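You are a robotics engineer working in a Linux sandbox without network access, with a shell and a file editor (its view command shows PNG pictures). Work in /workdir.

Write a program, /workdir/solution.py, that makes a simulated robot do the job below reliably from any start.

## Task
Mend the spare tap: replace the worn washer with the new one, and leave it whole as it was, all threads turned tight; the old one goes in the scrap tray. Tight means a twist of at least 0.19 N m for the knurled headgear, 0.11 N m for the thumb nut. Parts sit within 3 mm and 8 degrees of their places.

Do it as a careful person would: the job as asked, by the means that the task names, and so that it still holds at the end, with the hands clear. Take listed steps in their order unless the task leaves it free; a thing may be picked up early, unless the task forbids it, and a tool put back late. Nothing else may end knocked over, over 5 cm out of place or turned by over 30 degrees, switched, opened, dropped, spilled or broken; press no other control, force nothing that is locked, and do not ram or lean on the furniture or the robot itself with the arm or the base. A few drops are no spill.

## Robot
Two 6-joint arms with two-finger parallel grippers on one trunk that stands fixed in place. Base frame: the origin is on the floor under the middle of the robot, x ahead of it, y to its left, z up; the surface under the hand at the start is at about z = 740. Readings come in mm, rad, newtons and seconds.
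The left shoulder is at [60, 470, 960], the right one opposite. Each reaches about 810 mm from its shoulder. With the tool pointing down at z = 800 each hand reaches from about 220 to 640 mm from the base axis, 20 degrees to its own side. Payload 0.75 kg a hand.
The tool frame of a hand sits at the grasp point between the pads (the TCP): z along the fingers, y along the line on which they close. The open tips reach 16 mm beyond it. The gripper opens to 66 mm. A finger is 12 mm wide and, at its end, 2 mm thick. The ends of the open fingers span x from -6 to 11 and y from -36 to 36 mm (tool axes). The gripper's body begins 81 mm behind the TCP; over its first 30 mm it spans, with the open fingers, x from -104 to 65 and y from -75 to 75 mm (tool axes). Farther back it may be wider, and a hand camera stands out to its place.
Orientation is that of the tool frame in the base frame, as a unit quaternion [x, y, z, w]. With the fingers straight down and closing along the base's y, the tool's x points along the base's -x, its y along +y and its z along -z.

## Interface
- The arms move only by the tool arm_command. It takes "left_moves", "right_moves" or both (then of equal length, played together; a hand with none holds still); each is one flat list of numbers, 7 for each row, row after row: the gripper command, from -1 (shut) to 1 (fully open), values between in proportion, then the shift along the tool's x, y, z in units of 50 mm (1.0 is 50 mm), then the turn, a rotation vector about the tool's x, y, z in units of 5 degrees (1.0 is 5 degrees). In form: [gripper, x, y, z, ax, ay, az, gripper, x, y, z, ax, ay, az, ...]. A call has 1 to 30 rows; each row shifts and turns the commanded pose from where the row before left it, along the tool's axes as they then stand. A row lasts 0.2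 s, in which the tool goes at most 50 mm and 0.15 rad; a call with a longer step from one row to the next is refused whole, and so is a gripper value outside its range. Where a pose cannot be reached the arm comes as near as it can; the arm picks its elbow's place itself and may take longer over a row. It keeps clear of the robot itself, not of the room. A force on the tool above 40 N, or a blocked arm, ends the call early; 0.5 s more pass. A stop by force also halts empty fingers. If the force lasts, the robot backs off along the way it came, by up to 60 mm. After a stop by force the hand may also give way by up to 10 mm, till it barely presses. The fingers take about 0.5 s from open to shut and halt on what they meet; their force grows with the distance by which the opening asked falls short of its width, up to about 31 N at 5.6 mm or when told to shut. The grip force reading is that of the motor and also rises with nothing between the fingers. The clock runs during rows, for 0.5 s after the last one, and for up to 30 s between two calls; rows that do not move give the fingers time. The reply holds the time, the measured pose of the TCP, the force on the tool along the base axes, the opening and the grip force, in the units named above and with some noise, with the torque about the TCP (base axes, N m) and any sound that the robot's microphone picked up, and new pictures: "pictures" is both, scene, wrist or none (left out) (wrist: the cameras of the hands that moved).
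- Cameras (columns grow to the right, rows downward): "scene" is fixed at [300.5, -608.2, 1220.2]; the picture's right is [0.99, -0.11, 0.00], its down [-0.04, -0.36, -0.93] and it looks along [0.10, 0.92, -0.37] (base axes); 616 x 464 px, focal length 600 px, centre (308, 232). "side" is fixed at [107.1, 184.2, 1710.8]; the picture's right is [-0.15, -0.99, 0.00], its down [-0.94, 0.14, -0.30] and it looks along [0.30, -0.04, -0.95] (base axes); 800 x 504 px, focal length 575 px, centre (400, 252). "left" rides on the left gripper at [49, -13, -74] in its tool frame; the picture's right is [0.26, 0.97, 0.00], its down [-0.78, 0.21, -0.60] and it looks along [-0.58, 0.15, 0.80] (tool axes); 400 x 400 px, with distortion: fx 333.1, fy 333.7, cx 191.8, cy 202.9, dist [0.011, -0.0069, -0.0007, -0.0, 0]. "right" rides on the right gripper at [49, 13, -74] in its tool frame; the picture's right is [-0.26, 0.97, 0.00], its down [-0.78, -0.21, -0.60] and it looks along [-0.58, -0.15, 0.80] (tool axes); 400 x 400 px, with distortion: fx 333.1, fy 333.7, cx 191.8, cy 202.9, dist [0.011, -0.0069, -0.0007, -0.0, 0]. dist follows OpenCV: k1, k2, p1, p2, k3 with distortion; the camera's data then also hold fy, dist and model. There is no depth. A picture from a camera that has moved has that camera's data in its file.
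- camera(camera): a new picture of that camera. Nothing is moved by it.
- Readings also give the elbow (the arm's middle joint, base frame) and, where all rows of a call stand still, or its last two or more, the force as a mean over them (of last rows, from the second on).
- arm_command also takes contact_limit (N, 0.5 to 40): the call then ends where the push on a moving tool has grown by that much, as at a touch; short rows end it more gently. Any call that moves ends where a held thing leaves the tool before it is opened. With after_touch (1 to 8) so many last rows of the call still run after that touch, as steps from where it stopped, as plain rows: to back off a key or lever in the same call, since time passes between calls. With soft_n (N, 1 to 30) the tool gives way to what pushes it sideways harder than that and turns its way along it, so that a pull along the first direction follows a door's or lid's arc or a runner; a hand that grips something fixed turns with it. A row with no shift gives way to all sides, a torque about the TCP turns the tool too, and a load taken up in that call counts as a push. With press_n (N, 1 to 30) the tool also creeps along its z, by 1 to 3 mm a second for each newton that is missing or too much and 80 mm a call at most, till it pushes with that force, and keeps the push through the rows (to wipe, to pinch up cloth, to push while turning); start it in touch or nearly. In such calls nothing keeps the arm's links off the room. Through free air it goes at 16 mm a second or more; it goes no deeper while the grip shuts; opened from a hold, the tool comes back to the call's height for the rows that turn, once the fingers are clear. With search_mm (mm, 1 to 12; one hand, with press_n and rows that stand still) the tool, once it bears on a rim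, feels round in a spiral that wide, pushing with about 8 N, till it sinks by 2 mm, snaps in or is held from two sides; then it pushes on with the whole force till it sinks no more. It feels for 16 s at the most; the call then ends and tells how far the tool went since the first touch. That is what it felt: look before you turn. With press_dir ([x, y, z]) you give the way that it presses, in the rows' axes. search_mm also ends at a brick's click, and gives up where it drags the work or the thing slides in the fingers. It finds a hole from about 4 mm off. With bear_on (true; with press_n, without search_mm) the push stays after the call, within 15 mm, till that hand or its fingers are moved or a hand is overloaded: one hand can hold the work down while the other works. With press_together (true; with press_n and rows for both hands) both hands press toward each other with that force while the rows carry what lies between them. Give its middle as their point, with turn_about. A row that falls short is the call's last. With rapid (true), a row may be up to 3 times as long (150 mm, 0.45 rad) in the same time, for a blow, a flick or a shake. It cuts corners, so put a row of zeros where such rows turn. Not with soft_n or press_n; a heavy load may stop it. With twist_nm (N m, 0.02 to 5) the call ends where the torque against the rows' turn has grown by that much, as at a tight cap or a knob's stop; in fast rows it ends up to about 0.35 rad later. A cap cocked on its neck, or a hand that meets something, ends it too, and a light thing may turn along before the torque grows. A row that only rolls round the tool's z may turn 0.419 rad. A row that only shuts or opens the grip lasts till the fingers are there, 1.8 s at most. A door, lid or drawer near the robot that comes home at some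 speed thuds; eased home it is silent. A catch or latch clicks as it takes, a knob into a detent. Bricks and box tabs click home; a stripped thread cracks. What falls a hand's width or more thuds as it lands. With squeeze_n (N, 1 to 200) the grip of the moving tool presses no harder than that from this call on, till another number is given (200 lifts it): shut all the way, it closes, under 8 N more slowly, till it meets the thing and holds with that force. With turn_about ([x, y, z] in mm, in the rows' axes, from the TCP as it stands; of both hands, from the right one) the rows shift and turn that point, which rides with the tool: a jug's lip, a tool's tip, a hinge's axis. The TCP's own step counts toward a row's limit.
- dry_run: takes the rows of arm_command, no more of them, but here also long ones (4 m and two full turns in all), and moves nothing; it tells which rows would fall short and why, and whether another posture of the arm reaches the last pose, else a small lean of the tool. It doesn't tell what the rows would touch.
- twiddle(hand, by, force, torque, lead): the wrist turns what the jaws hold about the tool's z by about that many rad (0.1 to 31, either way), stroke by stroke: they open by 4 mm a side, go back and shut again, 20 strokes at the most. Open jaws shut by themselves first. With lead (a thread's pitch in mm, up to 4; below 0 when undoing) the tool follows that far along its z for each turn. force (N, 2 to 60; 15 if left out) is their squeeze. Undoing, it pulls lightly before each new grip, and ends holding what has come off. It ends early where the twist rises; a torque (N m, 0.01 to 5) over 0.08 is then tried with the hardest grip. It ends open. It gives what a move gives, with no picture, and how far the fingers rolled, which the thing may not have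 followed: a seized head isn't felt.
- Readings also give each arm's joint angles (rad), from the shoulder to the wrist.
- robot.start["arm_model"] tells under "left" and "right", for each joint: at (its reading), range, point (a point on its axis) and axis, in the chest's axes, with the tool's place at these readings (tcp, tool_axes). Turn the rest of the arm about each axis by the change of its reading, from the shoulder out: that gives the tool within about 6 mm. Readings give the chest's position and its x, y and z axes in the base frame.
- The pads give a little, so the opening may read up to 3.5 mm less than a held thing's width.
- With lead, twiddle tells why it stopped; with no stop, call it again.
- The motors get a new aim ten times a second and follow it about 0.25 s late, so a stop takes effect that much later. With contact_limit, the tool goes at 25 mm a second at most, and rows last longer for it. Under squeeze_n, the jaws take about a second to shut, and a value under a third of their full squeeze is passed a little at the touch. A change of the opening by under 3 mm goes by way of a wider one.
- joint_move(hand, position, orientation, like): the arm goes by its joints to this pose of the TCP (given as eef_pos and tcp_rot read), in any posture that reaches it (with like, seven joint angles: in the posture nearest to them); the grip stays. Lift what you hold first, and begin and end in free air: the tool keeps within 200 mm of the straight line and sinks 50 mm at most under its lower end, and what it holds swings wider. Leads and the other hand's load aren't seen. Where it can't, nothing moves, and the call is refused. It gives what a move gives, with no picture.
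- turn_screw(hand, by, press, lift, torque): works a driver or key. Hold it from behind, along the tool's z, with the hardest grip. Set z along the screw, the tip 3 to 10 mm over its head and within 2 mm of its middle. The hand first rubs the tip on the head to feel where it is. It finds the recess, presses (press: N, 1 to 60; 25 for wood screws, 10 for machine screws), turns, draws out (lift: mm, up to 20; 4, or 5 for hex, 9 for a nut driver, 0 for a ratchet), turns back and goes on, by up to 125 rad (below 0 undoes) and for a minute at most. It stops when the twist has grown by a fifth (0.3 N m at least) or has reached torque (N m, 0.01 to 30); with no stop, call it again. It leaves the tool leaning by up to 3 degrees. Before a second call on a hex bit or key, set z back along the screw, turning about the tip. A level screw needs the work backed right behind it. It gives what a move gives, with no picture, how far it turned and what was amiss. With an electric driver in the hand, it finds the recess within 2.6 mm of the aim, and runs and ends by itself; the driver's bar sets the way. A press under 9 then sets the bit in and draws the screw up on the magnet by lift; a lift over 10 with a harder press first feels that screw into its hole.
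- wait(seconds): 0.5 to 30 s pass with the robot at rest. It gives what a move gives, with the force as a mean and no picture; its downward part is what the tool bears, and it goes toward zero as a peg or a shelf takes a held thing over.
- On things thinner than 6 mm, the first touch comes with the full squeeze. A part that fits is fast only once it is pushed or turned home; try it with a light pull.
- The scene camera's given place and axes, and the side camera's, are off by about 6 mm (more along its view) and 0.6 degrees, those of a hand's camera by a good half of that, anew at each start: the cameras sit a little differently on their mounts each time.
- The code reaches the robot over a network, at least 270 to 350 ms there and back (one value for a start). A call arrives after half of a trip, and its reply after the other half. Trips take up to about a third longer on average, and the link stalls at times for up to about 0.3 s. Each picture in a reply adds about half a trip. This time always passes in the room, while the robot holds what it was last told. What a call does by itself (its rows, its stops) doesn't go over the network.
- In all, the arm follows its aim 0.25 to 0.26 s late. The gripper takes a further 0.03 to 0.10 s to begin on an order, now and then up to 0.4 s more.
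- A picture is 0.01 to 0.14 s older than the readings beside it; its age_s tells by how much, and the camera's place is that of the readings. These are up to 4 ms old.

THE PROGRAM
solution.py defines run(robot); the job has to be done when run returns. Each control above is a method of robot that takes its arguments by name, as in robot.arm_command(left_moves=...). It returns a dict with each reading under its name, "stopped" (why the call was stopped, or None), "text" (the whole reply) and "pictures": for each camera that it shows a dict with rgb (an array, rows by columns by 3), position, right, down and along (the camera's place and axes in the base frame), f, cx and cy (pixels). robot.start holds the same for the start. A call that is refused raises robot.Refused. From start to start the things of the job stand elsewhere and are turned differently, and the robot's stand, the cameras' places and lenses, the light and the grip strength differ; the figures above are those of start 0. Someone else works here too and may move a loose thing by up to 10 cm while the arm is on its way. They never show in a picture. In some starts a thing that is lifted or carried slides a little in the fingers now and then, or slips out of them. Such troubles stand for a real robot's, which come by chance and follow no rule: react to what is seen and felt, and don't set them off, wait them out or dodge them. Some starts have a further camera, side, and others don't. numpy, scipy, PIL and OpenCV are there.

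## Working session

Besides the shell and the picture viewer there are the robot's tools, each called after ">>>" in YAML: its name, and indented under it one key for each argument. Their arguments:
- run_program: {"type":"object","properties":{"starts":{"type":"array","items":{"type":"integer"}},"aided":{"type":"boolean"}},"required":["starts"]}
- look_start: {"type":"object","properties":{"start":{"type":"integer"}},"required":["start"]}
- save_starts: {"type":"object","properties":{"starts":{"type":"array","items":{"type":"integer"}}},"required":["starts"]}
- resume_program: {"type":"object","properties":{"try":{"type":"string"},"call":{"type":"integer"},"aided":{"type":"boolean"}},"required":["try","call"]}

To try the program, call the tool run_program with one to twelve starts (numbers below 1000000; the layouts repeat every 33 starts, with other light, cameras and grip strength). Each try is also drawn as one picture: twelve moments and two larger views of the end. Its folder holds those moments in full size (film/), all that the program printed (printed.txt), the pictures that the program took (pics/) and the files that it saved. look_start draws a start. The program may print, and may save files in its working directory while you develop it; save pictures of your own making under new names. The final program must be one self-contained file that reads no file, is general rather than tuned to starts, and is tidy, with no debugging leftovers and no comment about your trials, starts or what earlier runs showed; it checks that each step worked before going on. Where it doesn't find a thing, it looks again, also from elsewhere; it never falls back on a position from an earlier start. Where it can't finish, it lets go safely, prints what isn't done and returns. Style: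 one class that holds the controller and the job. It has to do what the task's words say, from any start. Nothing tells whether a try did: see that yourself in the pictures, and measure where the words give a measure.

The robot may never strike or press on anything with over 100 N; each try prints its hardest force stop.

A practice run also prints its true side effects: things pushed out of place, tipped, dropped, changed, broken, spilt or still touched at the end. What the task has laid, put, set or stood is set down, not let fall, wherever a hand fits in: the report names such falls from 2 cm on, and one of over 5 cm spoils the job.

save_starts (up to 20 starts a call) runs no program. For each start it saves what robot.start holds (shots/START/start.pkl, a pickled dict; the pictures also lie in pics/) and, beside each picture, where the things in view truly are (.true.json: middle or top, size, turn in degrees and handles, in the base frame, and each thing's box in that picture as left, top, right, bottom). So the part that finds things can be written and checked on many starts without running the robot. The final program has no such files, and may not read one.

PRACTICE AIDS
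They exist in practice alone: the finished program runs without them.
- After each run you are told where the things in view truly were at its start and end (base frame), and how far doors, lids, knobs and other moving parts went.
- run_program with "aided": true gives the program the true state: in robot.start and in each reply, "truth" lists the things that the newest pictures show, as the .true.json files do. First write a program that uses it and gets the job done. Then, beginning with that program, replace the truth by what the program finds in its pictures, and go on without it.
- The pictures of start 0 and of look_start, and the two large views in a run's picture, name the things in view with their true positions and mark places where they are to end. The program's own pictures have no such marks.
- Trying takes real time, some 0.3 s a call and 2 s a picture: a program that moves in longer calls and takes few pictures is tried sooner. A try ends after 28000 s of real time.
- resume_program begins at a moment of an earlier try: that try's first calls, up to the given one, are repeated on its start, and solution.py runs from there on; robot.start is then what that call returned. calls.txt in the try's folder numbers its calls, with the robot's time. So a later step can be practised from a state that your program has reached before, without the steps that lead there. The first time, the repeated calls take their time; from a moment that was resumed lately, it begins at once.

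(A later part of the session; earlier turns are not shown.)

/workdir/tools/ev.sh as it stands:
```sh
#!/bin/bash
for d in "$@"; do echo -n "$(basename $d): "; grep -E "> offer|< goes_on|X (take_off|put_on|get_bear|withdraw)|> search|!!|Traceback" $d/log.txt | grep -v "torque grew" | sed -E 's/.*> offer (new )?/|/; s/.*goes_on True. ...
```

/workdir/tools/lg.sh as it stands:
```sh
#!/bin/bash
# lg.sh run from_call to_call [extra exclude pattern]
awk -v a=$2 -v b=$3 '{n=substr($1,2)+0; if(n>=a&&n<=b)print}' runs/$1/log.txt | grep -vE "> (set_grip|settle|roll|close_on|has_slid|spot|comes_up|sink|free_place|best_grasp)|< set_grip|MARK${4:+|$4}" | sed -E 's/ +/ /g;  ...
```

```bash
cd /workdir && sed -n 308,505p dev/job.py
```

```text
        result = least_squares(residuals, least_squares(residuals, self.arm.errors / doubt, max_nfev=10).x,
                               loss="soft_l1", f_scale=2, max_nfev=20)
        self.arm.errors = result.x * doubt
        return np.sqrt(np.mean(result.fun ** 2))

    def sight_tap(self, view, tap, doubt, reaches):
        """Fits the camera's pose to the base plate of a tap at about this pose."""
        fit = fit_pose(view, np.linalg.inv(tap) @ view.pose, doubt * np.r_[1, 1, 1, 0.004, 0.004, 0.004], plate_edges, reaches)
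        if fit and fit.count > 40 and fit.share > 0.75:
            return (view, *weighed(view, fit, np.r_[0.3, 0.3, 0.3, np.radians([0.06] * 3)]))

    def sight_fingers(self, view):
        reaches = (8, 3, 2) if self.finger_sights else (35, 20, 8, 3, 2)
        fit = fit_pose(view, view.camera, np.r_[4, 4, 4, np.radians([0.3] * 3)], finger_edges, reaches)
        if fit and fit.count > 30 and fit.share > 0.7:
            return (view, *weighed(view, fit, np.r_[0.3, 0.3, 0.3, np.radians([0.5] * 3)]))

    def find_tap(self):
        """Looks over the bench until the tap shows, and calibrates roughly on it."""
        for reach, height in ((390, 400), (460, 380), (320, 440)):
            for bearing in np.radians([-20, -34, -48, -62, -76]):
                view = self.look_down(reach, bearing, height)
                for seen in locate(view, SHAPES["tap"], rests("tap")[0])[:2]:
                    sight = self.sight_tap(view, seen.pose, 30, (8, 5, 3, 2))
                    if sight and likeness(view, sight[1], SHAPES["tap"]) > 0.55:
                        self.tap_guess = upright(seen.pose[:3, 3], yaw_of(seen.pose))
                        self.tap_sights.append(sight)
            if self.tap_sights:
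                return self.calibrate()
        raise Setback("the tap is nowhere to be seen")

    def study_tap(self, yaw, back, height):
        """Takes one calibration picture of the tap's base plate and of the fingers."""
        self.travel(self.tap() @ downward(UP * height, np.radians(yaw)) @ frame([back, 0, 0]))
        view = self.look()
        reaches = (20, 10, 5, 3, 2) if len(self.tap_sights) < 5 else (10, 5, 3, 2)
        self.tap_sights += filter(None, [self.sight_tap(view, self.tap(), reaches[0] / 2, reaches)])
        self.finger_sights += filter(None, [self.sight_fingers(view)])
        self.calibrate()
        return view

    def get_bearings(self):
        self.arm = self.arms["right"]
        self.move(downward(self.arm.points[1] + [190, 70, 140], 0.3))
        self.arm = self.arms["left"]
        self.camera_mount = self.look().mount
        self.tap_sights, self.finger_sights, self.survey, self.arm.errors = [], [], [], np.zeros(15)
        self.find_tap()
        views = self.survey + [self.study_tap(*pose) for pose in (
            (-20, 40, 250), (0, 30, 215), (0, 90, 185), (0, 70, 260), (60, 20, 220), (-60, 70, 200), (-120, 20, 220),
            (-90, 110, 185), (-170, 10, 200), (-45, 0, 195))]
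        self.tap_sights = list(filter(None, [self.sight_tap(self.placed(view), self.tap(), 3, (5, 3, 2)) for view in views]))
        if len(self.tap_sights) < 8 or not self.finger_sights or self.calibrate() > 2:
            raise Setback("the pictures of the tap do not agree")
        for name in ("tray", "new washer"):
            best = max((self.spot(self.placed(view), name) for view in self.survey), key=lambda sighting: sighting.score)
            if best.score > 0.7:
                self.places[name] = best.pose
            else:
                self.search(name)

    # ---- room on the bench

    def heights(self, without):
        """A map of how high things may stand on the bench: 0 where bare wood was seen."""
        wood, paper = np.zeros((2,) + self.cells.shape[:2], bool)
        for view in self.survey:
            pixels = project(view, self.cells)
            seen = inside(view, pixels)
            wood |= seen & (sample(view.maps["wood"], pixels) > 0.5) & np.isinf(sample(view.blocked, pixels, 0))
            paper |= seen & (sample(view.maps["pale"] * (1 - view.maps["dark"]), pixels) > 0.5)
        sheet = ndimage.binary_opening(ndimage.binary_closing(paper & ~wood, iterations=2), iterations=5)
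        heights = np.where(wood, 0, 50) + sheet * np.minimum(14 * ndimage.distance_transform_edt(sheet), 250)
        heights[self.cells[..., 0] < 210] = 100
        for place in self.cluttered:
            heights = np.maximum(heights, 50 * (apart(self.cells, place) < 35))
        things = [(self.tap_shape(), self.tap())] + [(SHAPES[name], pose) for name, pose in self.places.items() if name != without]
        if without in self.places:
            heights[apart(self.cells, self.places[without][:3, 3]) < radius_of(without) + 12] = 0
        for shape, pose in things:
            for _, points in shape:
                points = carry(pose, points)
                hull = cv2.convexHull(np.rint((points[:, :2] - self.cells[0, 0, :2]) / 5).astype(np.int32))
                heights = np.maximum(heights, cv2.fillConvexPoly(np.zeros(wood.shape), hull, points[:, 2].max() - BENCH))
        return heights

    def roomiest(self, choices, heights, opening):
        """Of some (cost, tool pose) choices, the cheapest that is well within reach and touches nothing."""
        points, heights = hand_points(opening), ndimage.maximum_filter(heights, 3)
        ranked = []
        for cost, pose in choices:
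            hand = carry(pose, points)
            below = sample(heights, (hand[:, :2] - self.cells[0, 0, :2]) / 5, 0)
            depth = np.where(below > 0, below + 8 + BENCH - hand[:, 2], 0).clip(0)
            ranked.append((cost + 2 * depth.max() + 0.1 * depth.sum(), pose))
        for spare in (30, 5):
            for cost, pose in sorted(ranked, key=lambda choice: choice[0]):
                bearing = self.bearing(pose[:3, 3])
                farther = frame([spare * np.cos(bearing), spare * np.sin(bearing), 0]) @ at_height(pose, self.clear_height())
                if self.joints_for(farther) is not None and self.joints_for(pose) is not None:
                    return cost, pose
        raise Setback("a place is out of reach")

    def rolls(self, point):
        """The yaws that the tool can take at a point, each with its cost."""
        return [(3 * abs(roll), self.bearing(point) + roll) for roll in np.radians(np.arange(-150, 151, 15))]

    def free_place(self, name):
        """The tool pose that stands the held part on a bare piece of bench near the tap."""
        heights = self.heights(name)
        room = 5 * ndimage.distance_transform_edt(heights == 0) - radius_of("handle")
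        reach = apart(self.cells, self.arm.points[1])
        costs = 0.2 * apart(self.cells, self.tap()[:3, 3]) + (35 - room).clip(0) + (reach - 470).clip(0) + (300 - reach).clip(0)
        costs[room < 10] = np.inf
        options = []
        for _ in range(8):
            cell = np.unravel_index(costs.argmin(), costs.shape)
            if np.isfinite(costs[cell]):
                choices = [(costs[cell] + cost, self.carrying(self.cells[cell], yaw)) for cost, yaw in self.rolls(self.cells[cell])]
                with suppress(Setback):
                    options.append(self.roomiest(choices, heights, PARTS[name].opening))
            costs[apart(self.cells, self.cells[cell]) < 30] = np.inf
        if not options:
            raise Setback("there is no room on the bench")
        return min(options, key=lambda option: option[0])[1]

    # ---- handling

    def gripping(self, name, place, yaw, lean=0.0):
        """The tool pose that grips a part whose foot is at a place, as deep as the fingertips have room."""
        size = PARTS[name]
        lowest = size.thread.lowest if size.thread and name in self.mounted else FINGERTIP + 1
        pads = np.r_[place[:2], max(place[2] + size.hold, BENCH + lowest) - 10]
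        return downward(pads, yaw) @ frame(axes=turn([0, -lean, 0])) @ frame([-size.ahead, 0, -10])

    def carrying(self, place, yaw):
        """The tool pose that stands the held part at a place."""
        tool = np.linalg.inv(self.in_hand)
        return upright(place, yaw - yaw_of(tool)) @ tool

    def close_on(self, name, pose):
        self.set_grip(0)
        if abs(self.arm.width - PARTS[name].width) > 4:
            self.set_grip(PARTS[name].opening)
            raise Setback(f"the fingers missed the {name}")
        self.held, self.in_hand = name, np.linalg.inv(self.tool()) @ pose

    def wanted_lean(self, name):
        """Parts are gripped from straight above, but the worn washer with the tool leaning out if the tray is far off."""
        far = apart(self.places["tray"][:3, 3], self.arm.points[1]) if name == "worn washer" else 0
        return np.radians(np.clip((far - 465) / 3.5, 0, 30))

    def best_grasp(self, name):
        pose = self.places[name]
        place, choices = pose[:3, 3], []
        for cost, yaw in self.rolls(place):
            if name == "handle":
                yaw += wrap(yaw_of(pose) - yaw, np.pi / 2)
            for lean in np.radians(np.arange(-20, 51, 10)):
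                extra = abs(lean - self.wanted_lean(name)) * (30 if "washer" in name else 230)
                choices.append((cost + extra, self.gripping(name, place, yaw, lean)))
        return self.roomiest(choices, self.heights(name), PARTS[name].opening)[1]

    def fetch(self, name):
        """Picks a part up from the bench, looking for it anew on the way down."""
        self.set_grip(OPEN)
        for _ in range(5):
            if name not in self.places:
                self.search(name)
            expected, grasp = self.places[name], self.best_grasp(name)
            self.travel(grasp @ frame([15, 0, -65]))
            seen = self.spot(self.look(), name)
            if seen.score < 0.6:
                del self.places[name]
                continue
            self.places[name] = seen.pose
            if abs(gap(seen.pose, expected)[:3]).max() < 10 and (name != "handle" or abs(wrap(gap(seen.pose, expected)[5], np.pi / 2)) < 0.3):
                break
        else:
            raise Setback(f"the {name} is not where it was seen")
        if name != "handle":
            seen.pose = upright(seen.pose[:3, 3], yaw_of(expected))
        relative = np.linalg.inv(upright(expected[:3, 3], yaw_of(seen.pose) - wrap(yaw_of(seen.pose) - yaw_of(expected), np.pi / 2))) @ grasp
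        self.set_grip(PARTS[name].opening)
        self.settle(raised(seen.pose @ relative, height_of(name) + FINGERTIP + 6 - PARTS[name].hold), 1.5, 3, 3)
        self.move(seen.pose @ relative, 80)
        view = self.look()
        doubt = np.r_[3, 3, 1e-3, 1e-5, 1e-5, 0.1 if name == "handle" else 1e-5]
        seen = fit_shape(view, SHAPES[name], seen.pose, doubt, view.pose, (12, 6, 3, 2))
        if seen.score < 0.5:
            raise Setback(f"the {name} is not between the fingers")
        self.settle(seen.pose @ relative, 0.8, 1.5, 4)
        self.close_on(name, seen.pose)
        closed = self.look()
        pose = fit_shape(closed, SHAPES[name], seen.pose, doubt / 2, closed.pose, (5, 3, 2)).pose
        if name == "headgear":
            scores = square_scores(view, seen.pose[:3, 3]) + square_scores(closed, pose[:3, 3])
            pose = upright(pose[:3, 3], SQUARE_TURNS[scores.argmax()])
```

```bash
cd /workdir && cat dev/see.py
```

```text
from geo import *


def lathe(*profile):
    """Points of a convex turned body, given as (radius, height) pairs."""
    angles = np.arange(48) * np.pi / 24
    return np.vstack([np.c_[r * np.cos(angles), r * np.sin(angles), np.full(48, z)] for r, z in profile])


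def block(xs, ys, zs, rounding=None):
    corners = np.array(np.meshgrid(xs, ys, zs), float).reshape(3, -1).T
    return corners if rounding is None else (corners[:, None] + rounding[::3]).reshape(-1, 3)


def ball(radius):
    return lathe(*[(radius * np.cos(a), radius * np.sin(a)) for a in np.linspace(-1.4, 1.4, 7)])


def cross(base):
    arm = block((10, 26.3), (-1.9, 1.9), (base + 4.1, base + 7.9), ball(3.7))
    arms = [("red", arm @ turn(UP * k * np.pi / 2)) for k in range(4)]
    return [("red", lathe((11.5, base), (11.5, base + 12.4)))] + arms


def washer(colour, foot):
    return [(colour, lathe((12.6, 6), (12.6, 8))), (foot, lathe((12.5, 0), (12.5, 6))),
            (colour, lathe((5.6, 8), (5.6, 38), (4.6, 39)))]


# A shape is a list of convex pieces, each with its colour (None: any), standing on z = 0.
SHAPES = {
    "nut": [("brass", lathe((11.4, 0), (11.4, 14), (7, 16))), ("blue", lathe((6.05, 16.5)))],
    "handle": cross(0) + [(None, block((-4.9, 4.9), (-4.9, 4.9), (12.5,)))],
    "bell": [("pale", lathe((17, 36.3), (13, 39), (7, 40))), ("dull", lathe((7, 40.1))),
             (None, lathe((24, 0), (24, 24), (21, 33), (17, 36.3)))],
    "headgear": [("brass", lathe((19.2, 8), (19.2, 22))), ("brass", lathe((13, 0), (13, 8))),
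                 ("brass", lathe((12, 22), (12, 35), (9, 38))), ("brass", lathe((6, 38), (6, 54))),
                 ("brass", block((-4, 4), (-4, 4), (54, 66))), ("brass", lathe((2.9, 66), (2.9, 75), (2, 76)))],
    "worn washer": washer("green", None),
    "new washer": washer("brass", None),
    "tray": [("dark", block((-32, 32), (-49.5, 49.5), (0, 26), lathe((10, 0))))],
    "body": [("blue", block((-30, 95), (-45, 45), (0, 5))), ("blue", block((18, 42), (-67, 67), (0, 3))),
             (None, lathe((20, 5), (25, 72), (25, 78))), (None, lathe((27, 5), (18, 66)) + [62, 0, 0]),
             (None, block((0, 62), (-18, 18), (25, 70))), ("brass", block((-55, -25), (-4, 4), (50, 58))),
             (None, block((-75, -20), (-11, 11), (25, 60)))],
}
SHAPES["spindle"] = SHAPES["headgear"][:2:-1]
SHAPES["tap"] = SHAPES["body"] + cross(124) + [(None, lathe((24, 78), (24, 112))), (None, lathe((12, 137), (12, 153)))]
SQUARE_TURNS = np.radians(np.arange(0, 90, 1.5))


def height_of(name):
    return max(points[:, 2].max() for _, points in SHAPES[name])


def radius_of(name):
    return max(np.hypot(points[:, 0], points[:, 1]).max() for _, points in SHAPES[name])


def rests(name):
    """The ways in which a thing may stand: a list of poses, turned about the vertical, for each level."""
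    yaws = np.radians(np.arange(0, {"handle": 90, "tray": 180, "tap": 360}.get(name, 1), 15))
    levels = [BENCH] + [BENCH + height_of("nut")] * (name == "handle")
    return [[upright(UP * level, yaw) for yaw in yaws] for level in levels]


def ramp(values, low, high):
    return np.clip((values - low) / (high - low), 0, 1)


def colour_maps(smooth):
    """How much each pixel looks like each material, with the bench's wood as the white balance."""
    r, g, b = smooth.transpose(2, 0, 1)
    wooden = (r > 1.27 * b) & (r < 2.2 * b) & (r < 1.45 * g) & (g > 60)
    levels = np.log(smooth + 6)
    r, light, b = (levels - np.median(levels[wooden] if wooden.sum() > 500 else levels.reshape(-1, 3), axis=0)).transpose(2, 0, 1)
    warm, yellow = r - light, light - b
    red, blue = ramp(warm, 0.3, 0.6), ramp(-yellow, 0.26, 0.42)
    grey = ramp(-yellow - warm, 0.12, 0.24) * (1 - blue)
    pale = grey * ramp(light, -0.6, -0.3)
    glare = ramp(g, 215, 240) * ramp(light, 0.3, 0.45) * np.maximum(ramp(yellow, -0.14, -0.08), ramp(cv2.blur(pale, (61, 61)), 0.25, 0.15))
    return {"red": red, "blue": blue, "green": ramp(-warm, 0.24, 0.4) * ramp(yellow, -0.25, -0.15),
            "brass": np.maximum(ramp(yellow, 0.06, 0.26) * (1 - red) * ramp(warm, -0.3, -0.2), glare),
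            "pale": pale, "dull": 1 - pale, "dark": grey * ramp(-light, -0.1, 0.1),
            "wood": ramp(-abs(yellow) - abs(warm), -0.2, -0.14) * ramp(light, -0.8, -0.6)}


def make_view(picture):
    rgb = np.asarray(picture["rgb"], np.float32)
    smooth = cv2.GaussianBlur(rgb, (0, 0), 0.7)
    return SimpleNamespace(
        smooth=smooth, maps=colour_maps(smooth),
        given=frame(picture["position"], square([picture[k] for k in ("right", "down", "along")])),
        focal=np.array([picture["f"], picture.get("fy", picture["f"])]),
        centre=np.array([picture["cx"], picture["cy"]]), dist=np.array(picture.get("dist", np.zeros(5)), float))


def finger_depths(view, camera, width):
    """For each pixel, the depth at which a finger blocks the sight; camera is in the tool's frame."""
    pixels = np.indices(view.smooth.shape[:2])[::-1].transpose(1, 2, 0)
    rays = np.dstack([(pixels - view.centre) / view.focal, np.ones(pixels.shape[:2])]) @ camera[:3, :3].T
    depths = np.full(pixels.shape[:2], np.inf)
    for side in (-1, 1):
        faces = np.array([[0, -side, -0.09], [0, side, 0.42], [-1, 0, 0.34], [1, 0, 0.24], [0, 0, 1]])
        limits = np.array([-1.2 - width / 2, 9.2 + width / 2, 7.5, 12.8, 16])
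        slopes = rays @ faces.T
        crossings = (limits - faces @ camera[:3, 3]) / np.where(slopes == 0, 1e-9, slopes)
        near, far = np.where(slopes < 0, crossings, 0).max(-1), np.where(slopes < 0, np.inf, crossings).min(-1)
        depths = np.minimum(depths, np.where(near < far, near, np.inf))
    return depths


def project(view, points, camera=None):
    camera = view.pose if camera is None else camera
    local = (np.asarray(points, float) - camera[:3, 3]) @ camera[:3, :3]
    depth = np.maximum(local[..., 2], 1.0)
    x, y = np.clip(local[..., 0] / depth, -2, 2), np.clip(local[..., 1] / depth, -2, 2)
    k1, k2, p1, p2, k3 = view.dist
    r = x * x + y * y
    gain = 1 + r * (k1 + r * (k2 + r * k3))
    bent = [x * gain + 2 * p1 * x * y + p2 * (r + 2 * x * x), y * gain + p1 * (r + 2 * y * y) + 2 * p2 * x * y]
    return np.stack(bent, -1) * view.focal + view.centre


def on_level(view, pixel, height):
    flat = cv2.undistortPoints(((np.asarray(pixel, float) - view.centre) / view.focal).reshape(1, 1, 2), np.eye(3), view.dist)
    ray = view.pose[:3, :3] @ np.r_[flat.ravel(), 1]
    return view.pose[:3, 3] + ray * (height - view.pose[2, 3]) / min(ray[2], -0.05)


def depth_of(points, camera):
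    return (points - camera[:3, 3]) @ camera[:3, 2]


def sample(image, pixels, order=1):
    return ndimage.map_coordinates(image, [pixels[..., 1], pixels[..., 0]], order=order, mode="nearest")


def inside(view, pixels):
    return ((pixels > 3) & (pixels < np.array(view.smooth.shape[1::-1]) - 4)).all(-1)


def unblocked(view, camera, points, tangents):
    shown = sample(view.blocked, project(view, points, camera), 0) > depth_of(points, camera)
    return points[shown], tangents[shown]


def find_edges(view, camera, points, tangents, reach, signal, inner, outer, channels=None):
    """Looks across an outline (inside on the tangent's left) for a drop in signal from an inner to an outer area.
    The edge is then put where the channels (or else the signal) change fastest."""
    pixels = project(view, points, camera)
    along = project(view, points + 0.1 * tangents, camera) - pixels
    normals = along[:, ::-1] * [-1, 1] / (np.linalg.norm(along, axis=1, keepdims=True) + 1e-9)
    steps = np.arange(-reach - 3, reach + 3.01, 0.5)
    track = pixels[:, None] + normals[:, None] * steps[:, None]
    values = sample(signal, track)
    drop = np.roll(values, 2, 1) - np.roll(values, -2, 1)
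    valid = (np.roll(sample(inner, track), 5, 1) > 0.5) & (np.roll(sample(outer, track), -5, 1) > 0.5)
    valid &= inside(view, track) & (drop >= np.roll(drop, 1, 1)) & (drop >= np.roll(drop, -1, 1))
    valid[:, :6] = valid[:, -6:] = False
    best = np.where(valid, drop * (1 - 0.4 * abs(steps) / reach), 0).argmax(1)
    rows = np.arange(len(best))
    found = valid[rows, best] & (drop[rows, best] > 0.04)
    change = sum(np.gradient(sample(channel, track), axis=1) ** 2 for channel in channels or [signal])
    best = (change * (abs(np.arange(len(steps)) - best[:, None]) <= 3)).argmax(1).clip(1, len(steps) - 2)
    before, peak, after = (change[rows, best + i] for i in (-1, 0, 1))
    shift = steps[best] + 0.25 * np.clip((before - after) / (before - 2 * peak + after - 1e-9), -1, 1)
    return np.c_[points, pixels + normals * shift[:, None], normals][found & (peak >= before) & (peak >= after)]


def misfit(view, camera, edges):
    return ((project(view, edges[:, :3], camera) - edges[:, 3:5]) * edges[:, 5:]).sum(1)


def line(start, end, count, trim=0.08):
    start, end = np.array(start, float), np.array(end, float)
    points = start + (end - start) * np.linspace(trim, 1 - trim, count)[:, None]
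    return points, np.tile((end - start) / np.linalg.norm(end - start), (count, 1))


def ring(centre, radius):
    spokes = lathe((1, 0))[::3]
    return np.array(centre) + radius * spokes, np.cross(UP, spokes)


def outline(pieces):
    return [np.vstack(column) for column in zip(*pieces)]


def plate_edges(view, camera, reach):
    """Edges of the blue base plate, its lugs, its screws and the nut's blue dot; camera is in the tap's frame."""
    sides = []
    for x0, x1, y0, y1, top, skip in ((-30, 95, -44.9, 44.9, 5, None), (18, 42, 45, 67, 3.1, 0), (18, 42, -67, -45, 3.1, 2)):
        corners = np.array([[x0, y0], [x1, y0], [x1, y1], [x0, y1], [x0, y0]], float)
        for i in set(range(4)) - {skip}:
            a, b = corners[i:i + 2]
            height = 1.9 if (camera[:2, 3] - a) @ [b[1] - a[1], a[0] - b[0]] > 0 else top
            sides.append(line([*a, height], [*b, height], int(np.linalg.norm(b - a) / 3.3)))
    red, blueness = view.smooth[..., 0] / 255, (view.smooth[..., 2] - view.smooth[..., 0]) / 255
    blue, wood = view.maps["blue"], view.maps["wood"]
    sides, screws, dot = (unblocked(view, camera, *outline(pieces)) for pieces in (
        sides, [ring((30, y, 6.4), 4.45) for y in (-57, 57)], [ring((0, 0, 153), 6)]))
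    return np.vstack([find_edges(view, camera, *sides, reach, blueness, blue, wood),
                      find_edges(view, camera, *screws, reach, red, red + 0.15, blue),
                      find_edges(view, camera, *dot, reach, blueness, blue, 1 - blue)])


def finger_edges(view, camera, reach):
    pieces = []
    for side in (-1, 1):
        path = np.array([[12.5, 10.4, -4.7], [8.45, 2, 15.3], [8.45, 0, 15.3], [-1.5, 0, 15.3], [-8.3, 1.8, -4.7]])
        path[:, 1] = side * (path[:, 1] + view.width / 2)
        pieces += [line(*path[i:i + 2][::side], 10, 0.15) for i in (0, 2, 3)]
    light = view.smooth.max(-1) / 255
    return find_edges(view, camera, *outline(pieces), reach, -light, 0.775 - light, light + 0.165)


def draw(view, camera, shape):
    """Which piece of a shape shows at each pixel (-1: none), and the corners of each piece's outline."""
    labels, hulls = np.full(view.smooth.shape[:2], -1, np.int16), {}
    offsets = [points.mean(0) - camera[:3, 3] for _, points in shape]
    for index in np.argsort([-abs(offset[2]) - 0.01 * np.linalg.norm(offset) for offset in offsets]):
        points = shape[index][1]
        pixels = project(view, points, camera)
        hull = cv2.convexHull(pixels.astype(np.float32), clockwise=True, returnPoints=False).ravel()
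        cv2.fillConvexPoly(labels, np.rint(pixels[hull] * 16).astype(np.int32), int(index), shift=4)
        hulls[index] = points[hull]
    return labels, hulls


def shape_edges(view, camera, reach, shape):
    """The edges found where a shape's pieces border on another colour."""
    labels, hulls = draw(view, camera, shape)
    names = np.array([name or "any" for name, _ in shape] + ["around"])
    spacing = 2.5 * depth_of(np.zeros(3), camera) / view.focal[0]
    edges = [np.zeros((0, 7))]
    for index, hull in hulls.items():
        name = names[index]
        if name == "any":
            continue
        loop = np.vstack([hull, hull[:1]])
        way = np.r_[0, np.linalg.norm(np.diff(loop, axis=0), axis=1).cumsum()]
        marks = np.arange(0, way[-1], spacing)
        points, ahead = (np.transpose([np.interp(marks + on, way, column, period=way[-1]) for column in loop.T]) for on in (0, 0.2))
        pixels = project(view, points, camera)
        along = project(view, ahead, camera) - pixels
        across = 2 * along[:, ::-1] * [-1, 1] / (np.linalg.norm(along, axis=1, keepdims=True) + 1e-9)
        beyond = names[sample(labels, pixels + across, 0)]
        shown = (sample(labels, pixels - across, 0) == index) & (beyond != name) & (beyond != "any")
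        shown &= (beyond == "around") | (index > 0)
        colour = view.maps[name]
        edges.append(find_edges(view, camera, *unblocked(view, camera, points[shown], (ahead - points)[shown] * 5), reach,
                                colour, colour, 1 - colour, cv2.split(view.smooth)))
    return np.vstack(edges)


def stencil(view, camera, shape):
    """The areas (colour, mask) that a shape would show, and the band around it."""
    labels = draw(view, camera, shape)[0]
    names = np.array([name or "any" for name, _ in shape] + ["around"])
    areas = [(name, (names == name)[labels]) for name in sorted(set(names) - {"any", "around"})]
    away = cv2.distanceTransform((labels < 0).astype(np.uint8), cv2.DIST_L2, 3)
    return areas, (away > 1) & (away < 2.5 + 3 * view.focal[0] / max(depth_of(np.zeros(3), camera), 50))


def likeness(view, camera, shape):
    """From 0 to 1: how well the picture agrees with a shape; camera is in the shape's frame."""
    areas, band = stencil(view, camera, shape)
    middle = shape[0][1].mean(0)
    clear = view.blocked > depth_of(middle, camera) + 10
    if not inside(view, project(view, middle, camera)) or not (band & clear).any():
        return 0.0
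    shares = [view.maps[name][area & clear].sum() / max((area & clear).sum(), 0.5 * area.sum(), 1) for name, area in areas]
    framed = inside(view, project(view, np.vstack([points for _, points in shape]), camera)).mean()
    return float(np.prod(shares) ** (1 / len(shares)) * (1 - view.maps[shape[0][0]][band & clear].mean()) * framed ** 0.5)


def fit_pose(view, guess, doubt, measure, reaches, camera_of=lambda pose: pose, noise=0.33):
    """Moves a pose, by about doubt at most, until a known outline lies on the edges in a picture."""
    x = np.zeros(6)
    for reach in reaches:
        edges = measure(view, camera_of(nudged(guess, x * doubt)), reach)
        if len(edges) < 12:
            return None

        def residuals(x):
            return np.r_[misfit(view, camera_of(nudged(guess, x * doubt)), edges) * 2 / reach / noise, x]
        x = least_squares(residuals, x, loss="soft_l1", max_nfev=20).x
    pose = nudged(guess, x * doubt)
    errors = misfit(view, camera_of(pose), edges)
    good = abs(errors) < 2.5 * noise
    return SimpleNamespace(pose=pose, edges=edges[good], errors=errors[good], count=good.sum(), share=good.mean())


def weighed(view, fit, scatter):
    """A fitted camera pose, freed of its first guess, and a matrix that turns a departure from it into deviations."""
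    steps = np.r_[0.01, 0.01, 0.01, 1e-4, 1e-4, 1e-4]
    slopes = np.array([misfit(view, nudged(fit.pose, step), fit.edges) - fit.errors for step in np.diag(steps)]).T / steps / 0.3
    information = slopes.T @ slopes + np.diag(1e-4 / scatter ** 2)
    weight = np.linalg.inv(np.linalg.inv(information) + np.diag(scatter ** 2))
    return nudged(fit.pose, -np.linalg.solve(information, slopes.T @ fit.errors / 0.3)), np.linalg.cholesky((weight + weight.T) / 2).T


def fit_shape(view, shape, guess, doubt, camera, reaches):
    """The fitted pose of a shape, given in the same frame as the camera, with its likeness."""
    def camera_of(pose):
        return np.linalg.inv(pose) @ camera
    fit = fit_pose(view, guess, doubt, partial(shape_edges, shape=shape), reaches, camera_of, 0.8)
    pose = fit.pose if fit else guess
    return SimpleNamespace(pose=pose, score=likeness(view, camera_of(pose), shape) if fit else 0.0, fit=fit)


def slide(view, shape, pose):
    """Shifts a shape along the bench to where its colours match best nearby."""
    areas, band = stencil(view, np.linalg.inv(pose) @ view.pose, shape)
    left, top, width, height = cv2.boundingRect(band.astype(np.uint8))
    if not width:
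        return 0.0, pose
    margin = min(width, height) // 3 + 4
    layers = [(name, area / max(area.sum(), 1) / len(areas)) for name, area in areas] + [(shape[0][0], band / -band.sum())]
    response = 0
    for name, weights in layers:
        colour = np.pad(np.where(np.isinf(view.blocked), view.maps[name], 0.3), margin, constant_values=0.3)
        response = response + cv2.matchTemplate(
            colour[top:top + height + 2 * margin, left:left + width + 2 * margin].astype(np.float32),
            weights[top:top + height, left:left + width].astype(np.float32), cv2.TM_CCORR)
    _, score, _, corner = cv2.minMaxLoc(response)
    middle = carry(pose, shape[0][1].mean(0))
    return score, frame(on_level(view, project(view, middle) + corner - margin, middle[2]) - middle) @ pose


def locate(view, shape, rests):
    """The likely poses, best first, of a shape that rests in one of the given ways."""
    name, points = shape[0]
    middle = carry(rests[0], points.mean(0))
    size = 0.25 * np.ptp(points, axis=0).max() * view.focal[0] / (view.pose[2, 3] - middle[2])
    heat = cv2.GaussianBlur(view.maps[name] * np.isinf(view.blocked).astype(np.float32), (0, 0), size)
    peaks = np.argwhere((heat == ndimage.maximum_filter(heat, int(3 * size) + 1)) & (heat > 0.2))
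    found = []
    for pixel in sorted(peaks, key=lambda peak: -heat[tuple(peak)])[:10]:
        spot = on_level(view, pixel[::-1], middle[2])
        starts = [frame((spot - carry(rest, points.mean(0))) * [1, 1, 0]) @ rest for rest in rests]
        score, pose = max((slide(view, shape, start) for start in starts), key=lambda result: result[0])
        if score > 0.25:
            doubt = np.r_[5, 5, 1e-3, 1e-5, 1e-5, 0.15 if len(rests) > 1 else 1e-5]
            found.append(fit_shape(view, shape, slide(view, shape, pose)[1], doubt, view.pose, (6, 3, 2)))
    return sorted(found, key=lambda sighting: -sighting.score)


def screen(view, shape, pose):
    """Counts what lies behind a known thing, and the thing itself, as hidden."""
    covered = cv2.dilate((draw(view, np.linalg.inv(pose) @ view.pose, shape)[0] >= 0).astype(np.uint8), np.ones((7, 7)))
    view.blocked = np.where(covered, 0, view.blocked)


def square_scores(view, foot):
    """How well the edges of the spindle's square show at each of SQUARE_TURNS, for a headgear standing at foot."""
    camera = frame(-foot) @ view.pose
    scores, light = [], np.log(view.smooth.sum(-1) + 30)
    for angle in SQUARE_TURNS:
        corners = np.array([[4, 4, 0], [-4, 4, 0], [-4, -4, 0], [4, -4, 0]]) @ turn(-UP * angle)
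        facing = [(camera[:3, 3] - (a + b) / 2) @ (a + b) > 0 for a, b in zip(corners, np.roll(corners, -1, 0))]
        pieces = []
        for i, (a, b) in enumerate(zip(corners, np.roll(corners, -1, 0))):
            pieces += [line(a + UP * z, b + UP * z, 10, 0.1) for z in (54, 65.7) if facing[i]]
            pieces += [line(a + UP * 54, a + UP * 66, 10, 0.1)] * int(facing[i] or facing[i - 1])
        points, tangents = outline(pieces)
        pixels = project(view, points, camera)
        along = project(view, points + 0.1 * tangents, camera) - pixels
        normals = along[:, ::-1] * [-1, 1] / np.linalg.norm(along, axis=1, keepdims=True)
        track = sample(light, pixels[:, None] + normals[:, None] * np.arange(-3, 3.1, 0.5)[:, None])
        steps = np.clip(track[:, 3:] - track[:, :-3], -0.25, 0.25).reshape(len(pieces), 10, -1)
        lengths = np.linalg.norm(along, axis=1).reshape(-1, 10).mean(1)
        scores.append(np.average(abs(steps.mean(1)).max(1), weights=lengths))
    return np.array(scores)
```

```bash
cd /workdir && tools/ev.sh runs/039*
```

```text
039_start10: search@218(tray) search@224(tray) X@228(the tray is not where it was seen) search@232(tray) search@238(tray) search@244(tray) X@246(the tray is not where it was seen) search@252(tray) search@258(tray) X@262(the tray is not where it was seen) search@266(tray) search@272(tray) search@278(tray) X@280(the tray is not where it was seen) search@286(tray) search@292(tray) X@296(the tray is not where it was seen) search@300(tray) search@306(tray) search@312(tray) X@314(the tray is not where it was seen) calls 329 looks 77 clock 819.6
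039_start2: |washer T |headgear T |bell T |handle T |nut T calls 508 looks 55 clock 1098.2
039_start27: |washer T |headgear T X@320(the headgear slipped from the fingers) !!@322 arm_command {'stopped': 'stopped in row 4 (left hand): the  |headgear T |bell T |handle T |nut T calls 614 looks 63 clock 1357.6
039_start28: search@216(tray) X@222(the tray is not where it was seen) search@226(tray) search@234(tray) search@238(tray) X@240(the tray is not where it was seen) search@244(tray) search@248(tray) search@252(tray) search@256(tray) search@260(tray) X@262(the tray is not where it was seen) search@266(tray) search@274(tray) X@278(the tray is not where it was seen) search@284(tray) !!@287 arm_command {'stopped': 'stopped in row 21 (left hand): the X@287(the worn washer slipped from the fingers) search@293(worn washer) |washer T |headgear T X@402(the fingers missed the headgear) search@408(headgear) search@416(headgear) search@426(headgear) search@436(headgear) search@446(headgear) X@456(the headgear is not where it was seen) search@462(headgear) search@470(headgear) search@480(headgear) search@490(headgear) search@500(headgear) X@510(the headgear is not where it was seen) search@516(headgear) search@524(headgear) search@534(headgear) search@544(headgear) search@554(headgear) X@564(the headgear is not where it was seen) search@570(headgear) search@578(headgear) search@588(headgear) search@598(headgear) search@608(headgear) X@618(the headgear is not where it was seen) search@624(headgear) search@632(headgear) search@642(headgear) search@652(headgear) search@662(headgear) X@672(the headgear is not where it was seen) calls 676 looks 166 clock 1628.9
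039_start29: |washer T |headgear T |bell T |handle T X@424(the nut is not between the fingers) |nut T calls 515 looks 59 clock 1139.4
039_start3: |washer T |headgear T |bell T |handle T |nut T calls 493 looks 55 clock 1106.2
039_start30: search@248(new washer) |washer T |headgear T |bell T |handle T |nut T calls 528 looks 57 clock 1176.5
039_start31: X@12(a place is out of reach) X@231(the tray is not where it was seen) X@243(the tray is not where it was seen) search@255(tray) X@257(the tray is not where it was seen) X@269(the tray is not where it was seen) search@281(tray) X@283(the tray is not where it was seen) |washer T |headgear T |bell T |handle T |nut T calls 612 looks 97 clock 1325.4
039_start32: |washer T |headgear T |bell T |handle T |nut T calls 506 looks 55 clock 1128.4
039_start4: !!@229 arm_command {'stopped': 'stopped in row 6 (left hand): the  X@229(the new washer slipped from the fingers) search@236(new washer) |washer T |headgear T |bell T |handle T |nut T calls 528 looks 61 clock 1131.1
039_start8: |washer T |headgear T |bell T |handle T |nut T calls 486 looks 55 clock 1066.4
039_start9: |washer T |headgear T search@322(bell) search@347(bell) |bell T |handle T |nut T calls 563 looks 81 clock 1207.4
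```

```bash
cd /workdir && tools/lg.sh 039_start10 200 232; cat tools/vw.py
```

```text
200 move [-0.23 0.68 -3.86] <[-2.15 11.11 128.86] y-78> j-0.54 F[0.2 0. -0.1] Mz 0.01 w 51.9
201 look 25 worn washer [0. 0.] z58.0 y-90.0 t0
201 > recentre view25
201 < recentre tap [381.05 91.17]
201 < inspect {pose=<[0. 0. 58.] y-0 l[0. 0.]> score=1.00 rise=0} 
201 > reach_for worn washer 58 -0.87
201 > wanted_lean worn washer
201 < wanted_lean 0.00 
203 move [2.05 1.08 -0.92] <[-0.4 -2.97 125.92] y-50> j-0.03 F[-2.4 2. -1.] Mz 0.02 w 29.9
204 trim [0.82 0.17 0.58] <[0.79 -2.14 122.42] y-50> j-0.03 F[4.2 -3.9 -1.6] Mz -0.02 w 29.9
205 move [-0.3 0.25 -2.47] <[1.91 -2.12 100.47] y-50> j-0.03 F[-2.4 3.4 -1.8] Mz 0.01 w 29.9
206 trim [-0.17 0.87 -0.8] <[1.81 -2.74 98.8] y-50> j-0.03 F[0.7 -0.6 -0.7] Mz 0.02 w 29.9
207 trim [0.92 -1.33 1.65] <[0.78 -0.65 96.35] y-50> j-0.03 F[-3.1 3.8 -0.9] Mz -0.02 w 29.9
208 trim [0.06 1.14 0.72] <[1.6 -3.03 97.28] y-50> j-0.03 F[-0.9 0.6 -2.2] Mz 0.04 w 29.9
209 trim [-0.79 0.39 0.57] <[2.39 -2.3 97.43] y-50> j-0.03 F[2.9 -3. -0.3] Mz -0.03 w 29.9
210 < close_on in_hand [3.14 0.2 39.57] tilt [0.11 -0.13] part <[0. 0. 58.] y0 l[0. -0.]> w 10.4 
210 > draw_out
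211 move [0.69 -0.54 -0.53] <[1.39 -2.01 108.09] y-50> j-0.03 F[-1. 0.3 -0.5] Mz 0.01 w 10.4
212 move [1.18 -0.84 -0.54] <[0.88 -1.76 118.09] y-50> j-0.03 F[-4.1 4.7 -1.2] Mz -0.02 w 10.4
213 move [-0.26 0.66 0.36] <[2.28 -3.22 127.2] y-50> j-0.03 F[-0.3 0. -0.4] Mz -0.05 w 10.4
213 > scrap
213 > stand_on tray 4
213 > look_past <[58.52 160.79 43.56] y-75 l[-0.16 0.07]>
214 move [0.45 0.18 3.33] <[1.92 -3.41 143.24] y-50> j-0.03 F[-0.9 1.4 -2.8] Mz 0.08 w 10.4
215 move [-0.65 3.47 -3.51] <[-29.87 179.63 173.54] y-74> j-0.73 F[1. -2.3 -0.4] Mz 0.07 w 10.4
215 > look_at_load
216 look 26 worn washer [-30.5 182.6] z134.0 y-115.0 t1 | tray [58.2 163.9] z0.0 y-88.0 t0
216 < look_at_load view26 in_hand [3.14 0.2 39.57]
216 < look_past view26 
216 < spot {pose=<[50.92 181.78 -0.] y91 l[0. -0.]> score=0.72} 
216 > look_past <[54.14 181.78 43.56] y2 l[-0.11 -0.14]>
217 move [1.05 1.44 -0.46] <[6.67 229.23 170.46] y2> j0.43 F[0. -0.9 -2.3] Mz 0.07 w 10.4
217 > look_at_load
218 look 27 worn washer [3.4 229.] z130.0 y-38.0 t1 | tray [58.2 163.9] z0.0 y-88.0 t0
218 < look_at_load view27 in_hand [3.14 0.2 39.57]
218 < look_past view27 
218 < spot {pose=<[60.05 108.54 -0.] y-1 l[0. 0.]> score=0.00} 
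218 > search tray
219 move [-1.78 -0.28 1.72] <[-57.9 70.09 309.57] y-64> j-0.30 F[-0.4 -0.7 0.6] Mz 0.01 w 10.4
220 look 28 worn washer [-63.5 79.2] z268.0 y-107.0 t24 | tray [58.2 163.9] z0.0 y-88.0 t0
220 < spot {pose=<[58.51 163.65 -0.] y1 l[0. 0.]> score=0.96} 
220 > look_past <[59.26 160.52 43.56] y-75 l[-0.16 0.07]>
221 move [1.51 0.39 -1.62] <[-31.18 182.43 171.66] y-74> j-0.74 F[0.7 -0.9 -0.4] Mz 0.11 w 10.4
221 > look_at_load
222 look 29 worn washer [-31.4 185.6] z132.0 y-114.0 t1 | tray [58.2 163.9] z0.0 y-88.0 t0
222 < look_at_load view29 in_hand [3.14 0.2 39.57]
222 < look_past view29 
222 < spot {pose=<[40.65 181.54 -0.] y91 l[-0. 0.]> score=0.71} 
222 > look_past <[43.75 180.68 43.56] y-14 l[-0.14 -0.1]>
223 move [0.22 0.6 -0.21] <[11.97 239.57 170.2] y-14> j0.12 F[0.8 -0.1 -1.9] Mz 0.01 w 10.4
223 > look_at_load
224 look 30 worn washer [8.6 240.9] z130.0 y-54.0 t1 | tray [58.2 163.9] z0.0 y-88.0 t0
224 < look_at_load view30 in_hand [3.14 0.2 39.57]
224 < look_past view30 
224 < spot {pose=<[44.55 151.06 -0.] y165 l[0. 0.]> score=0.00} 
224 > search tray
225 move [1.06 0.83 0.77] <[-60.62 68.77 310.38] y-64> j-0.29 F[-2.3 2.6 -1.3] Mz -0.03 w 10.4
226 look 31 worn washer [-66.5 78.3] z269.0 y-107.0 t25 | tray [58.2 163.9] z0.0 y-88.0 t0
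226 < spot {pose=<[58.69 163.54 -0.] y2 l[0. 0.]> score=0.96} 
226 > look_past <[59.44 160.41 43.56] y-75 l[-0.16 0.07]>
227 move [0.49 1.76 -2.5] <[-29.77 180.69 172.52] y-74> j-0.74 F[4.7 -4.2 -1.] Mz 0.03 w 10.4
227 > look_at_load
228 look 32 worn washer [-30.5 184.6] z133.0 y-114.0 t0 | tray [58.2 163.9] z0.0 y-88.0 t0
228 < look_at_load view32 in_hand [3.14 0.2 39.57]
228 < look_past view32 
228 < spot {pose=<[47.51 181.71 -0.] y91 l[0. -0.]> score=0.72} 
228 X stand_on the tray is not where it was seen
228 X scrap the tray is not where it was seen
228 X take_off the tray is not where it was seen
229 look 33 worn washer [-30.5 184.6] z133.0 y-114.0 t0
229 > recover worn washer
229 > back_off
230 move [0.2 -0.2 -0.1] <[-29.97 180.89 172.62] y-74> j-0.74 F[1.21 -0.26 -2.42] Mz -0.06 w 10.4
230 > take_off worn washer
230 > scrap
230 > stand_on tray 4
230 > look_past <[50.62 180.87 43.56] y-13 l[-0.14 -0.1]>
231 move [2.63 0.32 0.66] <[15.97 239.95 169.34] y-13> j0.12 F[-1.6 1.2 -0.8] Mz -0.03 w 10.4
231 > look_at_load
232 look 34 worn washer [12.6 240.8] z129.0 y-53.0 t1 | tray [58.2 163.9] z0.0 y-88.0 t0
232 < look_at_load view34 in_hand [3.14 0.2 39.57]
232 < look_past view34 
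232 < spot {pose=<[44.73 151.17 -0.] y165 l[0. 0.]> score=0.00} 
232 > search tray
import sys,pickle,glob; sys.path[:0]=['/workdir/dev','/workdir/tools']
import numpy as np, cv2
from types import SimpleNamespace
np.set_printoptions(precision=2,suppress=True,linewidth=200)
def load(f):
    v=SimpleNamespace(**pickle.load(open(f,'rb'))); v.rgb=v.rgb.astype(np.float32); v.smooth=cv2.GaussianBlur(v.rgb,(0,0),0.7); v.name=f; return v
def tr(v,name):
    for t in getattr(v,'tr',None) or []:
        if t['name']==name: return t
def tile(ims,cols,f='/workdir/tmp/a.png'):
    h=max(i.shape[0] for i in ims); w=max(i.shape[1] for i in ims); M=np.zeros((h*((len(ims)+cols-1)//cols),w*cols,3),np.uint8)
    for k,i in enumerate(ims): M[k//cols*h:k//cols*h+i.shape[0],k%cols*w:k%cols*w+i.shape[1]]=np.clip(i,0,255)
    cv2.imwrite(f,M[...,::-1])
def prep(f):
    import see
    v=load(glob.glob(f)[0] if '*' in f else f); v.maps=see.colour_maps(v.smooth)
    v.cam=np.linalg.inv(v.tool)@v.pose; v.blocked=see.finger_depths(v,v.cam,v.width); return v
def overlay(v,shape,pose,fit=None,k=1,im=None):
    import see
    im=cv2.resize(v.rgb,None,fx=k,fy=k,interpolation=cv2.INTER_CUBIC).clip(0,255).astype(np.uint8) if im is None else im
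    if shape is not None:
      cam=np.linalg.inv(pose)@v.pose
      for h in see.draw(v,cam,shape)[1].values():
        cv2.polylines(im,[np.rint(((see.project(v,h,cam)+.5)*k-.5)*16).astype(np.int32)],True,(0,255,255),1,cv2.LINE_AA,4)
    if fit is not None:
        for p in fit.edges[:,3:5]: cv2.circle(im,tuple(np.rint((p+.5)*k-.5).astype(int)),1,(255,0,255),-1)
    return im
def view(run,k):
    import see
    v=SimpleNamespace(**pickle.load(open(f'/workdir/runs/{run}/v{k:03d}.pkl','rb'))); v.smooth=v.smooth.astype(np.float32); v.rgb=v.smooth
    v.maps=see.colour_maps(v.smooth); v.blocked=see.finger_depths(v,v.camera,v.width); v.name=f'{run}/{k}'; return v
```

```bash
cd /workdir && tools/lg.sh 039_start31 5 14; tools/lg.sh 039_start31 212 245
```

```text
5 move [-0.1 0.9 3.58] <[395.3 242.6 1047.4] y-48> j-0.26 F[-1.3 0.2 -1.9] Mz 0.07 w 65.9
6 look 3 
7 move [0.97 1. -1.46] <[329.4 168.2 1052.5] y-62> j-0.26 F[-3.2 3.7 -2.3] Mz 0.05 w 65.9
8 look 4 
9 move [2.58 1.06 6.95] <[247.1 111.5 1044.] y-76> j-0.26 F[-1.2 0.8 -3.1] Mz -0.04 w 65.9
10 look 5 
11 move [0.45 1.43 0.72] <[157.1 76. 1050.3] y-90> j-0.26 F[-0.1 -1.4 0.] Mz 0.03 w 65.9
12 look 6 
12 X find_tap a place is out of reach
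12 X get_bearings a place is out of reach
12 > recover None
12 > back_off
13 move [-0.52 -0.53 -0.31] <[157.6 76.5 1050.6] y-90> j-0.26 F[-1.27 5.99 -2.72] Mz -0.01 w 65.9
13 > get_bearings
14 move [1.28 0.8 2.] <[248.5 -401. 1097.9] y17> j0.05 F[1.8 -0.4 -0.7] Mz 0.13 w 65.9
212 move [0.73 0.4 -1.52] <[0.72 -2.43 126.52] y-55> j0.01 F[-0.6 0.1 0.] Mz -0.01 w 30.1
213 trim [-0.01 0.26 -0.11] <[1.45 -2.32 123.11] y-55> j0.01 F[1.5 -2.3 -0.7] Mz 0.03 w 30.1
214 move [-0.34 0.63 -1.86] <[1.76 -2.62 99.86] y-55> j0.01 F[1.8 -3.2 -0.2] Mz 0.03 w 30.1
215 trim [0.43 1.17 -0.32] <[1.05 -3.16 98.32] y-55> j0.00 F[2. -3.3 -0.5] Mz -0.08 w 30.1
216 trim [-0.75 -0.15 -0.25] <[2.16 -1.9 98.25] y-55> j0.01 F[1.1 -1.6 -1.] Mz -0.08 w 30.1
217 < close_on in_hand [0.91 -0.56 40.4] tilt [0.29 0.1] part <[0. 0. 58.] y-0 l[-0. -0.]> w 10.6 
217 > draw_out
218 move [0.49 0.65 -0.] <[0.53 -1.16 108.4] y-55> j0.01 F[-1.2 2.3 -2.4] Mz 0.04 w 10.6
219 move [0.62 -1.17 0.88] <[0.41 0.5 117.52] y-55> j0.01 F[-1.7 0.9 -1.7] Mz 0.01 w 10.6
220 move [-0.5 0.62 0.48] <[1.48 -1.23 127.92] y-55> j0.01 F[1. -2.5 -1.9] Mz -0.02 w 10.6
220 > scrap
220 > stand_on tray 4
220 > look_past <[58.07 161.61 44.4] y-79 l[0.04 0.3]>
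221 move [0.83 -0.57 2.2] <[0.86 -0.82 145.2] y-55> j0.01 F[1.3 -3.6 -1.4] Mz -0.06 w 10.6
222 move [-1.38 1.85 -3.05] <[-28.37 187.69 173.06] y-78> j-0.68 F[3.6 -3.6 -0.3] Mz 0.0 w 10.6
222 > look_at_load
223 look 32 worn washer [-25.7 190.8] z132.0 y-113.0 t1 | tray [59.6 163.4] z0.0 y-88.0 t0
223 < look_at_load view32 in_hand [0.91 -0.56 40.4]
223 < look_past view32 
223 < spot {pose=<[45.67 181.41 -0.] y91 l[0. -0.]> score=0.77} 
223 > look_past <[46.87 181.23 44.4] y-32 l[-0.19 0.24]>
224 move [1.25 2.96 0.12] <[34.67 244.47 169.87] y-32> j-0.15 F[0.7 -1.4 -0.9] Mz 0.06 w 10.6
224 > look_at_load
225 look 33 worn washer [36.8 245.1] z128.0 y-67.0 t1 | tray [59.6 163.4] z0.0 y-88.0 t0
225 < look_at_load view33 in_hand [0.91 -0.56 40.4]
225 < look_past view33 
225 < spot {pose=<[59.12 162.11 0.] y2 l[-0. 0.]> score=0.94} 
225 > look_past <[59.82 161.12 44.4] y-78 l[0.04 0.3]>
226 move [-1.1 0.07 -1.99] <[-26.76 188.72 172.] y-78> j-0.69 F[2.2 -2.2 0.3] Mz -0.06 w 10.6
226 > look_at_load
227 look 34 worn washer [-23.7 191.7] z131.0 y-114.0 t0 | tray [59.6 163.4] z0.0 y-88.0 t0
227 < look_at_load view34 in_hand [0.91 -0.56 40.4]
227 < look_past view34 
227 < spot {pose=<[45.37 181.12 -0.] y91 l[0. -0.]> score=0.78} 
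227 > look_past <[46.57 180.94 44.4] y-32 l[-0.19 0.24]>
228 move [1.67 -0.22 1.35] <[34.14 246.91 168.64] y-32> j-0.14 F[1.5 0.8 -1.5] Mz -0.06 w 10.6
228 > look_at_load
229 look 35 worn washer [35.9 248.1] z127.0 y-67.0 t0 | tray [59.6 163.4] z0.0 y-88.0 t0
229 < look_at_load view35 in_hand [0.91 -0.56 40.4]
229 < look_past view35 
229 < spot {pose=<[59.62 162.6 -0.] y2 l[-0. 0.]> score=0.91} 
229 > look_past <[60.32 161.61 44.4] y-78 l[0.04 0.3]>
230 move [0.92 -1.04 -1.07] <[-28.36 189.98 171.08] y-78> j-0.68 F[-1. 0.7 -0.8] Mz -0.04 w 10.6
230 > look_at_load
231 look 36 worn washer [-25.7 192.8] z130.0 y-113.0 t0 | tray [59.6 163.4] z0.0 y-88.0 t0
231 < look_at_load view36 in_hand [0.91 -0.56 40.4]
231 < look_past view36 
231 < spot {pose=<[46.15 181.27 -0.] y91 l[0. -0.]> score=0.77} 
231 X stand_on the tray is not where it was seen
231 X scrap the tray is not where it was seen
231 X take_off the tray is not where it was seen
232 look 37 worn washer [-25.7 192.8] z130.0 y-113.0 t0
232 > recover worn washer
232 > back_off
233 move [0.32 0.05 -0.13] <[-28.57 189.95 171.21] y-78> j-0.69 F[0.95 -0.16 -1.21] Mz -0.08 w 10.6
233 > take_off worn washer
233 > scrap
233 > stand_on tray 4
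233 > look_past <[47.34 181.09 44.4] y-32 l[-0.19 0.24]>
234 move [0.5 -0.79 -0.49] <[35.74 247.6 170.49] y-32> j-0.14 F[0.7 -0.4 -0.3] Mz -0.02 w 10.6
234 > look_at_load
235 look 38 worn washer [37.9 249.] z127.0 y-66.0 t0 | tray [59.6 163.4] z0.0 y-88.0 t0
235 < look_at_load view38 in_hand [0.91 -0.56 40.4]
235 < look_past view38 
235 < spot {pose=<[59.4 162.21 -0.] y2 l[-0. 0.]> score=0.91} 
235 > look_past <[60.1 161.22 44.4] y-78 l[0.04 0.3]>
236 move [-1.29 -0.29 -1.22] <[-26.17 188.91 171.22] y-78> j-0.69 F[0.1 0. -0.8] Mz -0.1 w 10.6
236 > look_at_load
237 look 39 worn washer [-23.7 191.7] z128.0 y-112.0 t0 | tray [59.6 163.4] z0.0 y-88.0 t0
237 < look_at_load view39 in_hand [0.91 -0.56 40.4]
237 < look_past view39 
237 < spot {pose=<[44.92 181.22 -0.] y91 l[0. -0.]> score=0.78} 
237 > look_past <[46.12 181.05 44.4] y-32 l[-0.19 0.24]>
238 move [0.03 1.9 -0.34] <[35.22 245.02 170.33] y-32> j-0.14 F[1.9 -0.9 -0.6] Mz -0.01 w 10.6
238 > look_at_load
239 look 40 worn washer [36.9 246.1] z126.0 y-66.0 t0 | tray [59.6 163.4] z0.0 y-88.0 t0
239 < look_at_load view40 in_hand [0.91 -0.56 40.4]
239 < look_past view40 
239 < spot {pose=<[59.25 162.4 -0.] y2 l[-0. 0.]> score=0.94} 
239 > look_past <[59.95 161.41 44.4] y-78 l[0.04 0.3]>
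240 move [0.29 0.27 0.01] <[-27.99 188.26 169.99] y-78> j-0.68 F[0.4 -1.6 -1.2] Mz 0.0 w 10.6
240 > look_at_load
241 look 41 worn washer [-25.7 191.8] z127.0 y-112.0 t0 | tray [59.6 163.4] z0.0 y-88.0 t0
241 < look_at_load view41 in_hand [0.91 -0.56 40.4]
241 < look_past view41 
241 < spot {pose=<[45.45 181.47 -0.] y91 l[0. -0.]> score=0.77} 
241 > look_past <[46.65 181.3 44.4] y-32 l[-0.19 0.24]>
242 move [2.21 0.81 1.23] <[33.64 246.3 168.76] y-32> j-0.14 F[-0.9 0.1 -1.9] Mz 0.08 w 10.6
242 > look_at_load
243 look 42 worn washer [35.9 248.1] z125.0 y-66.0 t0 | tray [59.6 163.4] z0.0 y-88.0 t0
243 < look_at_load view42 in_hand [0.91 -0.56 40.4]
243 < look_past view42 
243 < spot {pose=<[59.49 162.38 -0.] y2 l[-0. -0.]> score=0.92} 
243 X stand_on the tray is not where it was seen
243 X scrap the tray is not where it was seen
243 X take_off the tray is not where it was seen
244 look 43 worn washer [35.9 248.1] z125.0 y-66.0 t0
244 > recover worn washer
244 > back_off
245 move [0.59 -0.01 -0.22] <[33.14 246.3 168.97] y-32> j-0.14 F[-0.95 0.33 -1.37] Mz -0.01 w 10.6
245 > take_off worn washer
245 > scrap
245 > stand_on tray 4
245 > look_past <[60.19 161.39 44.4] y-78 l[0.04 0.3]>
```

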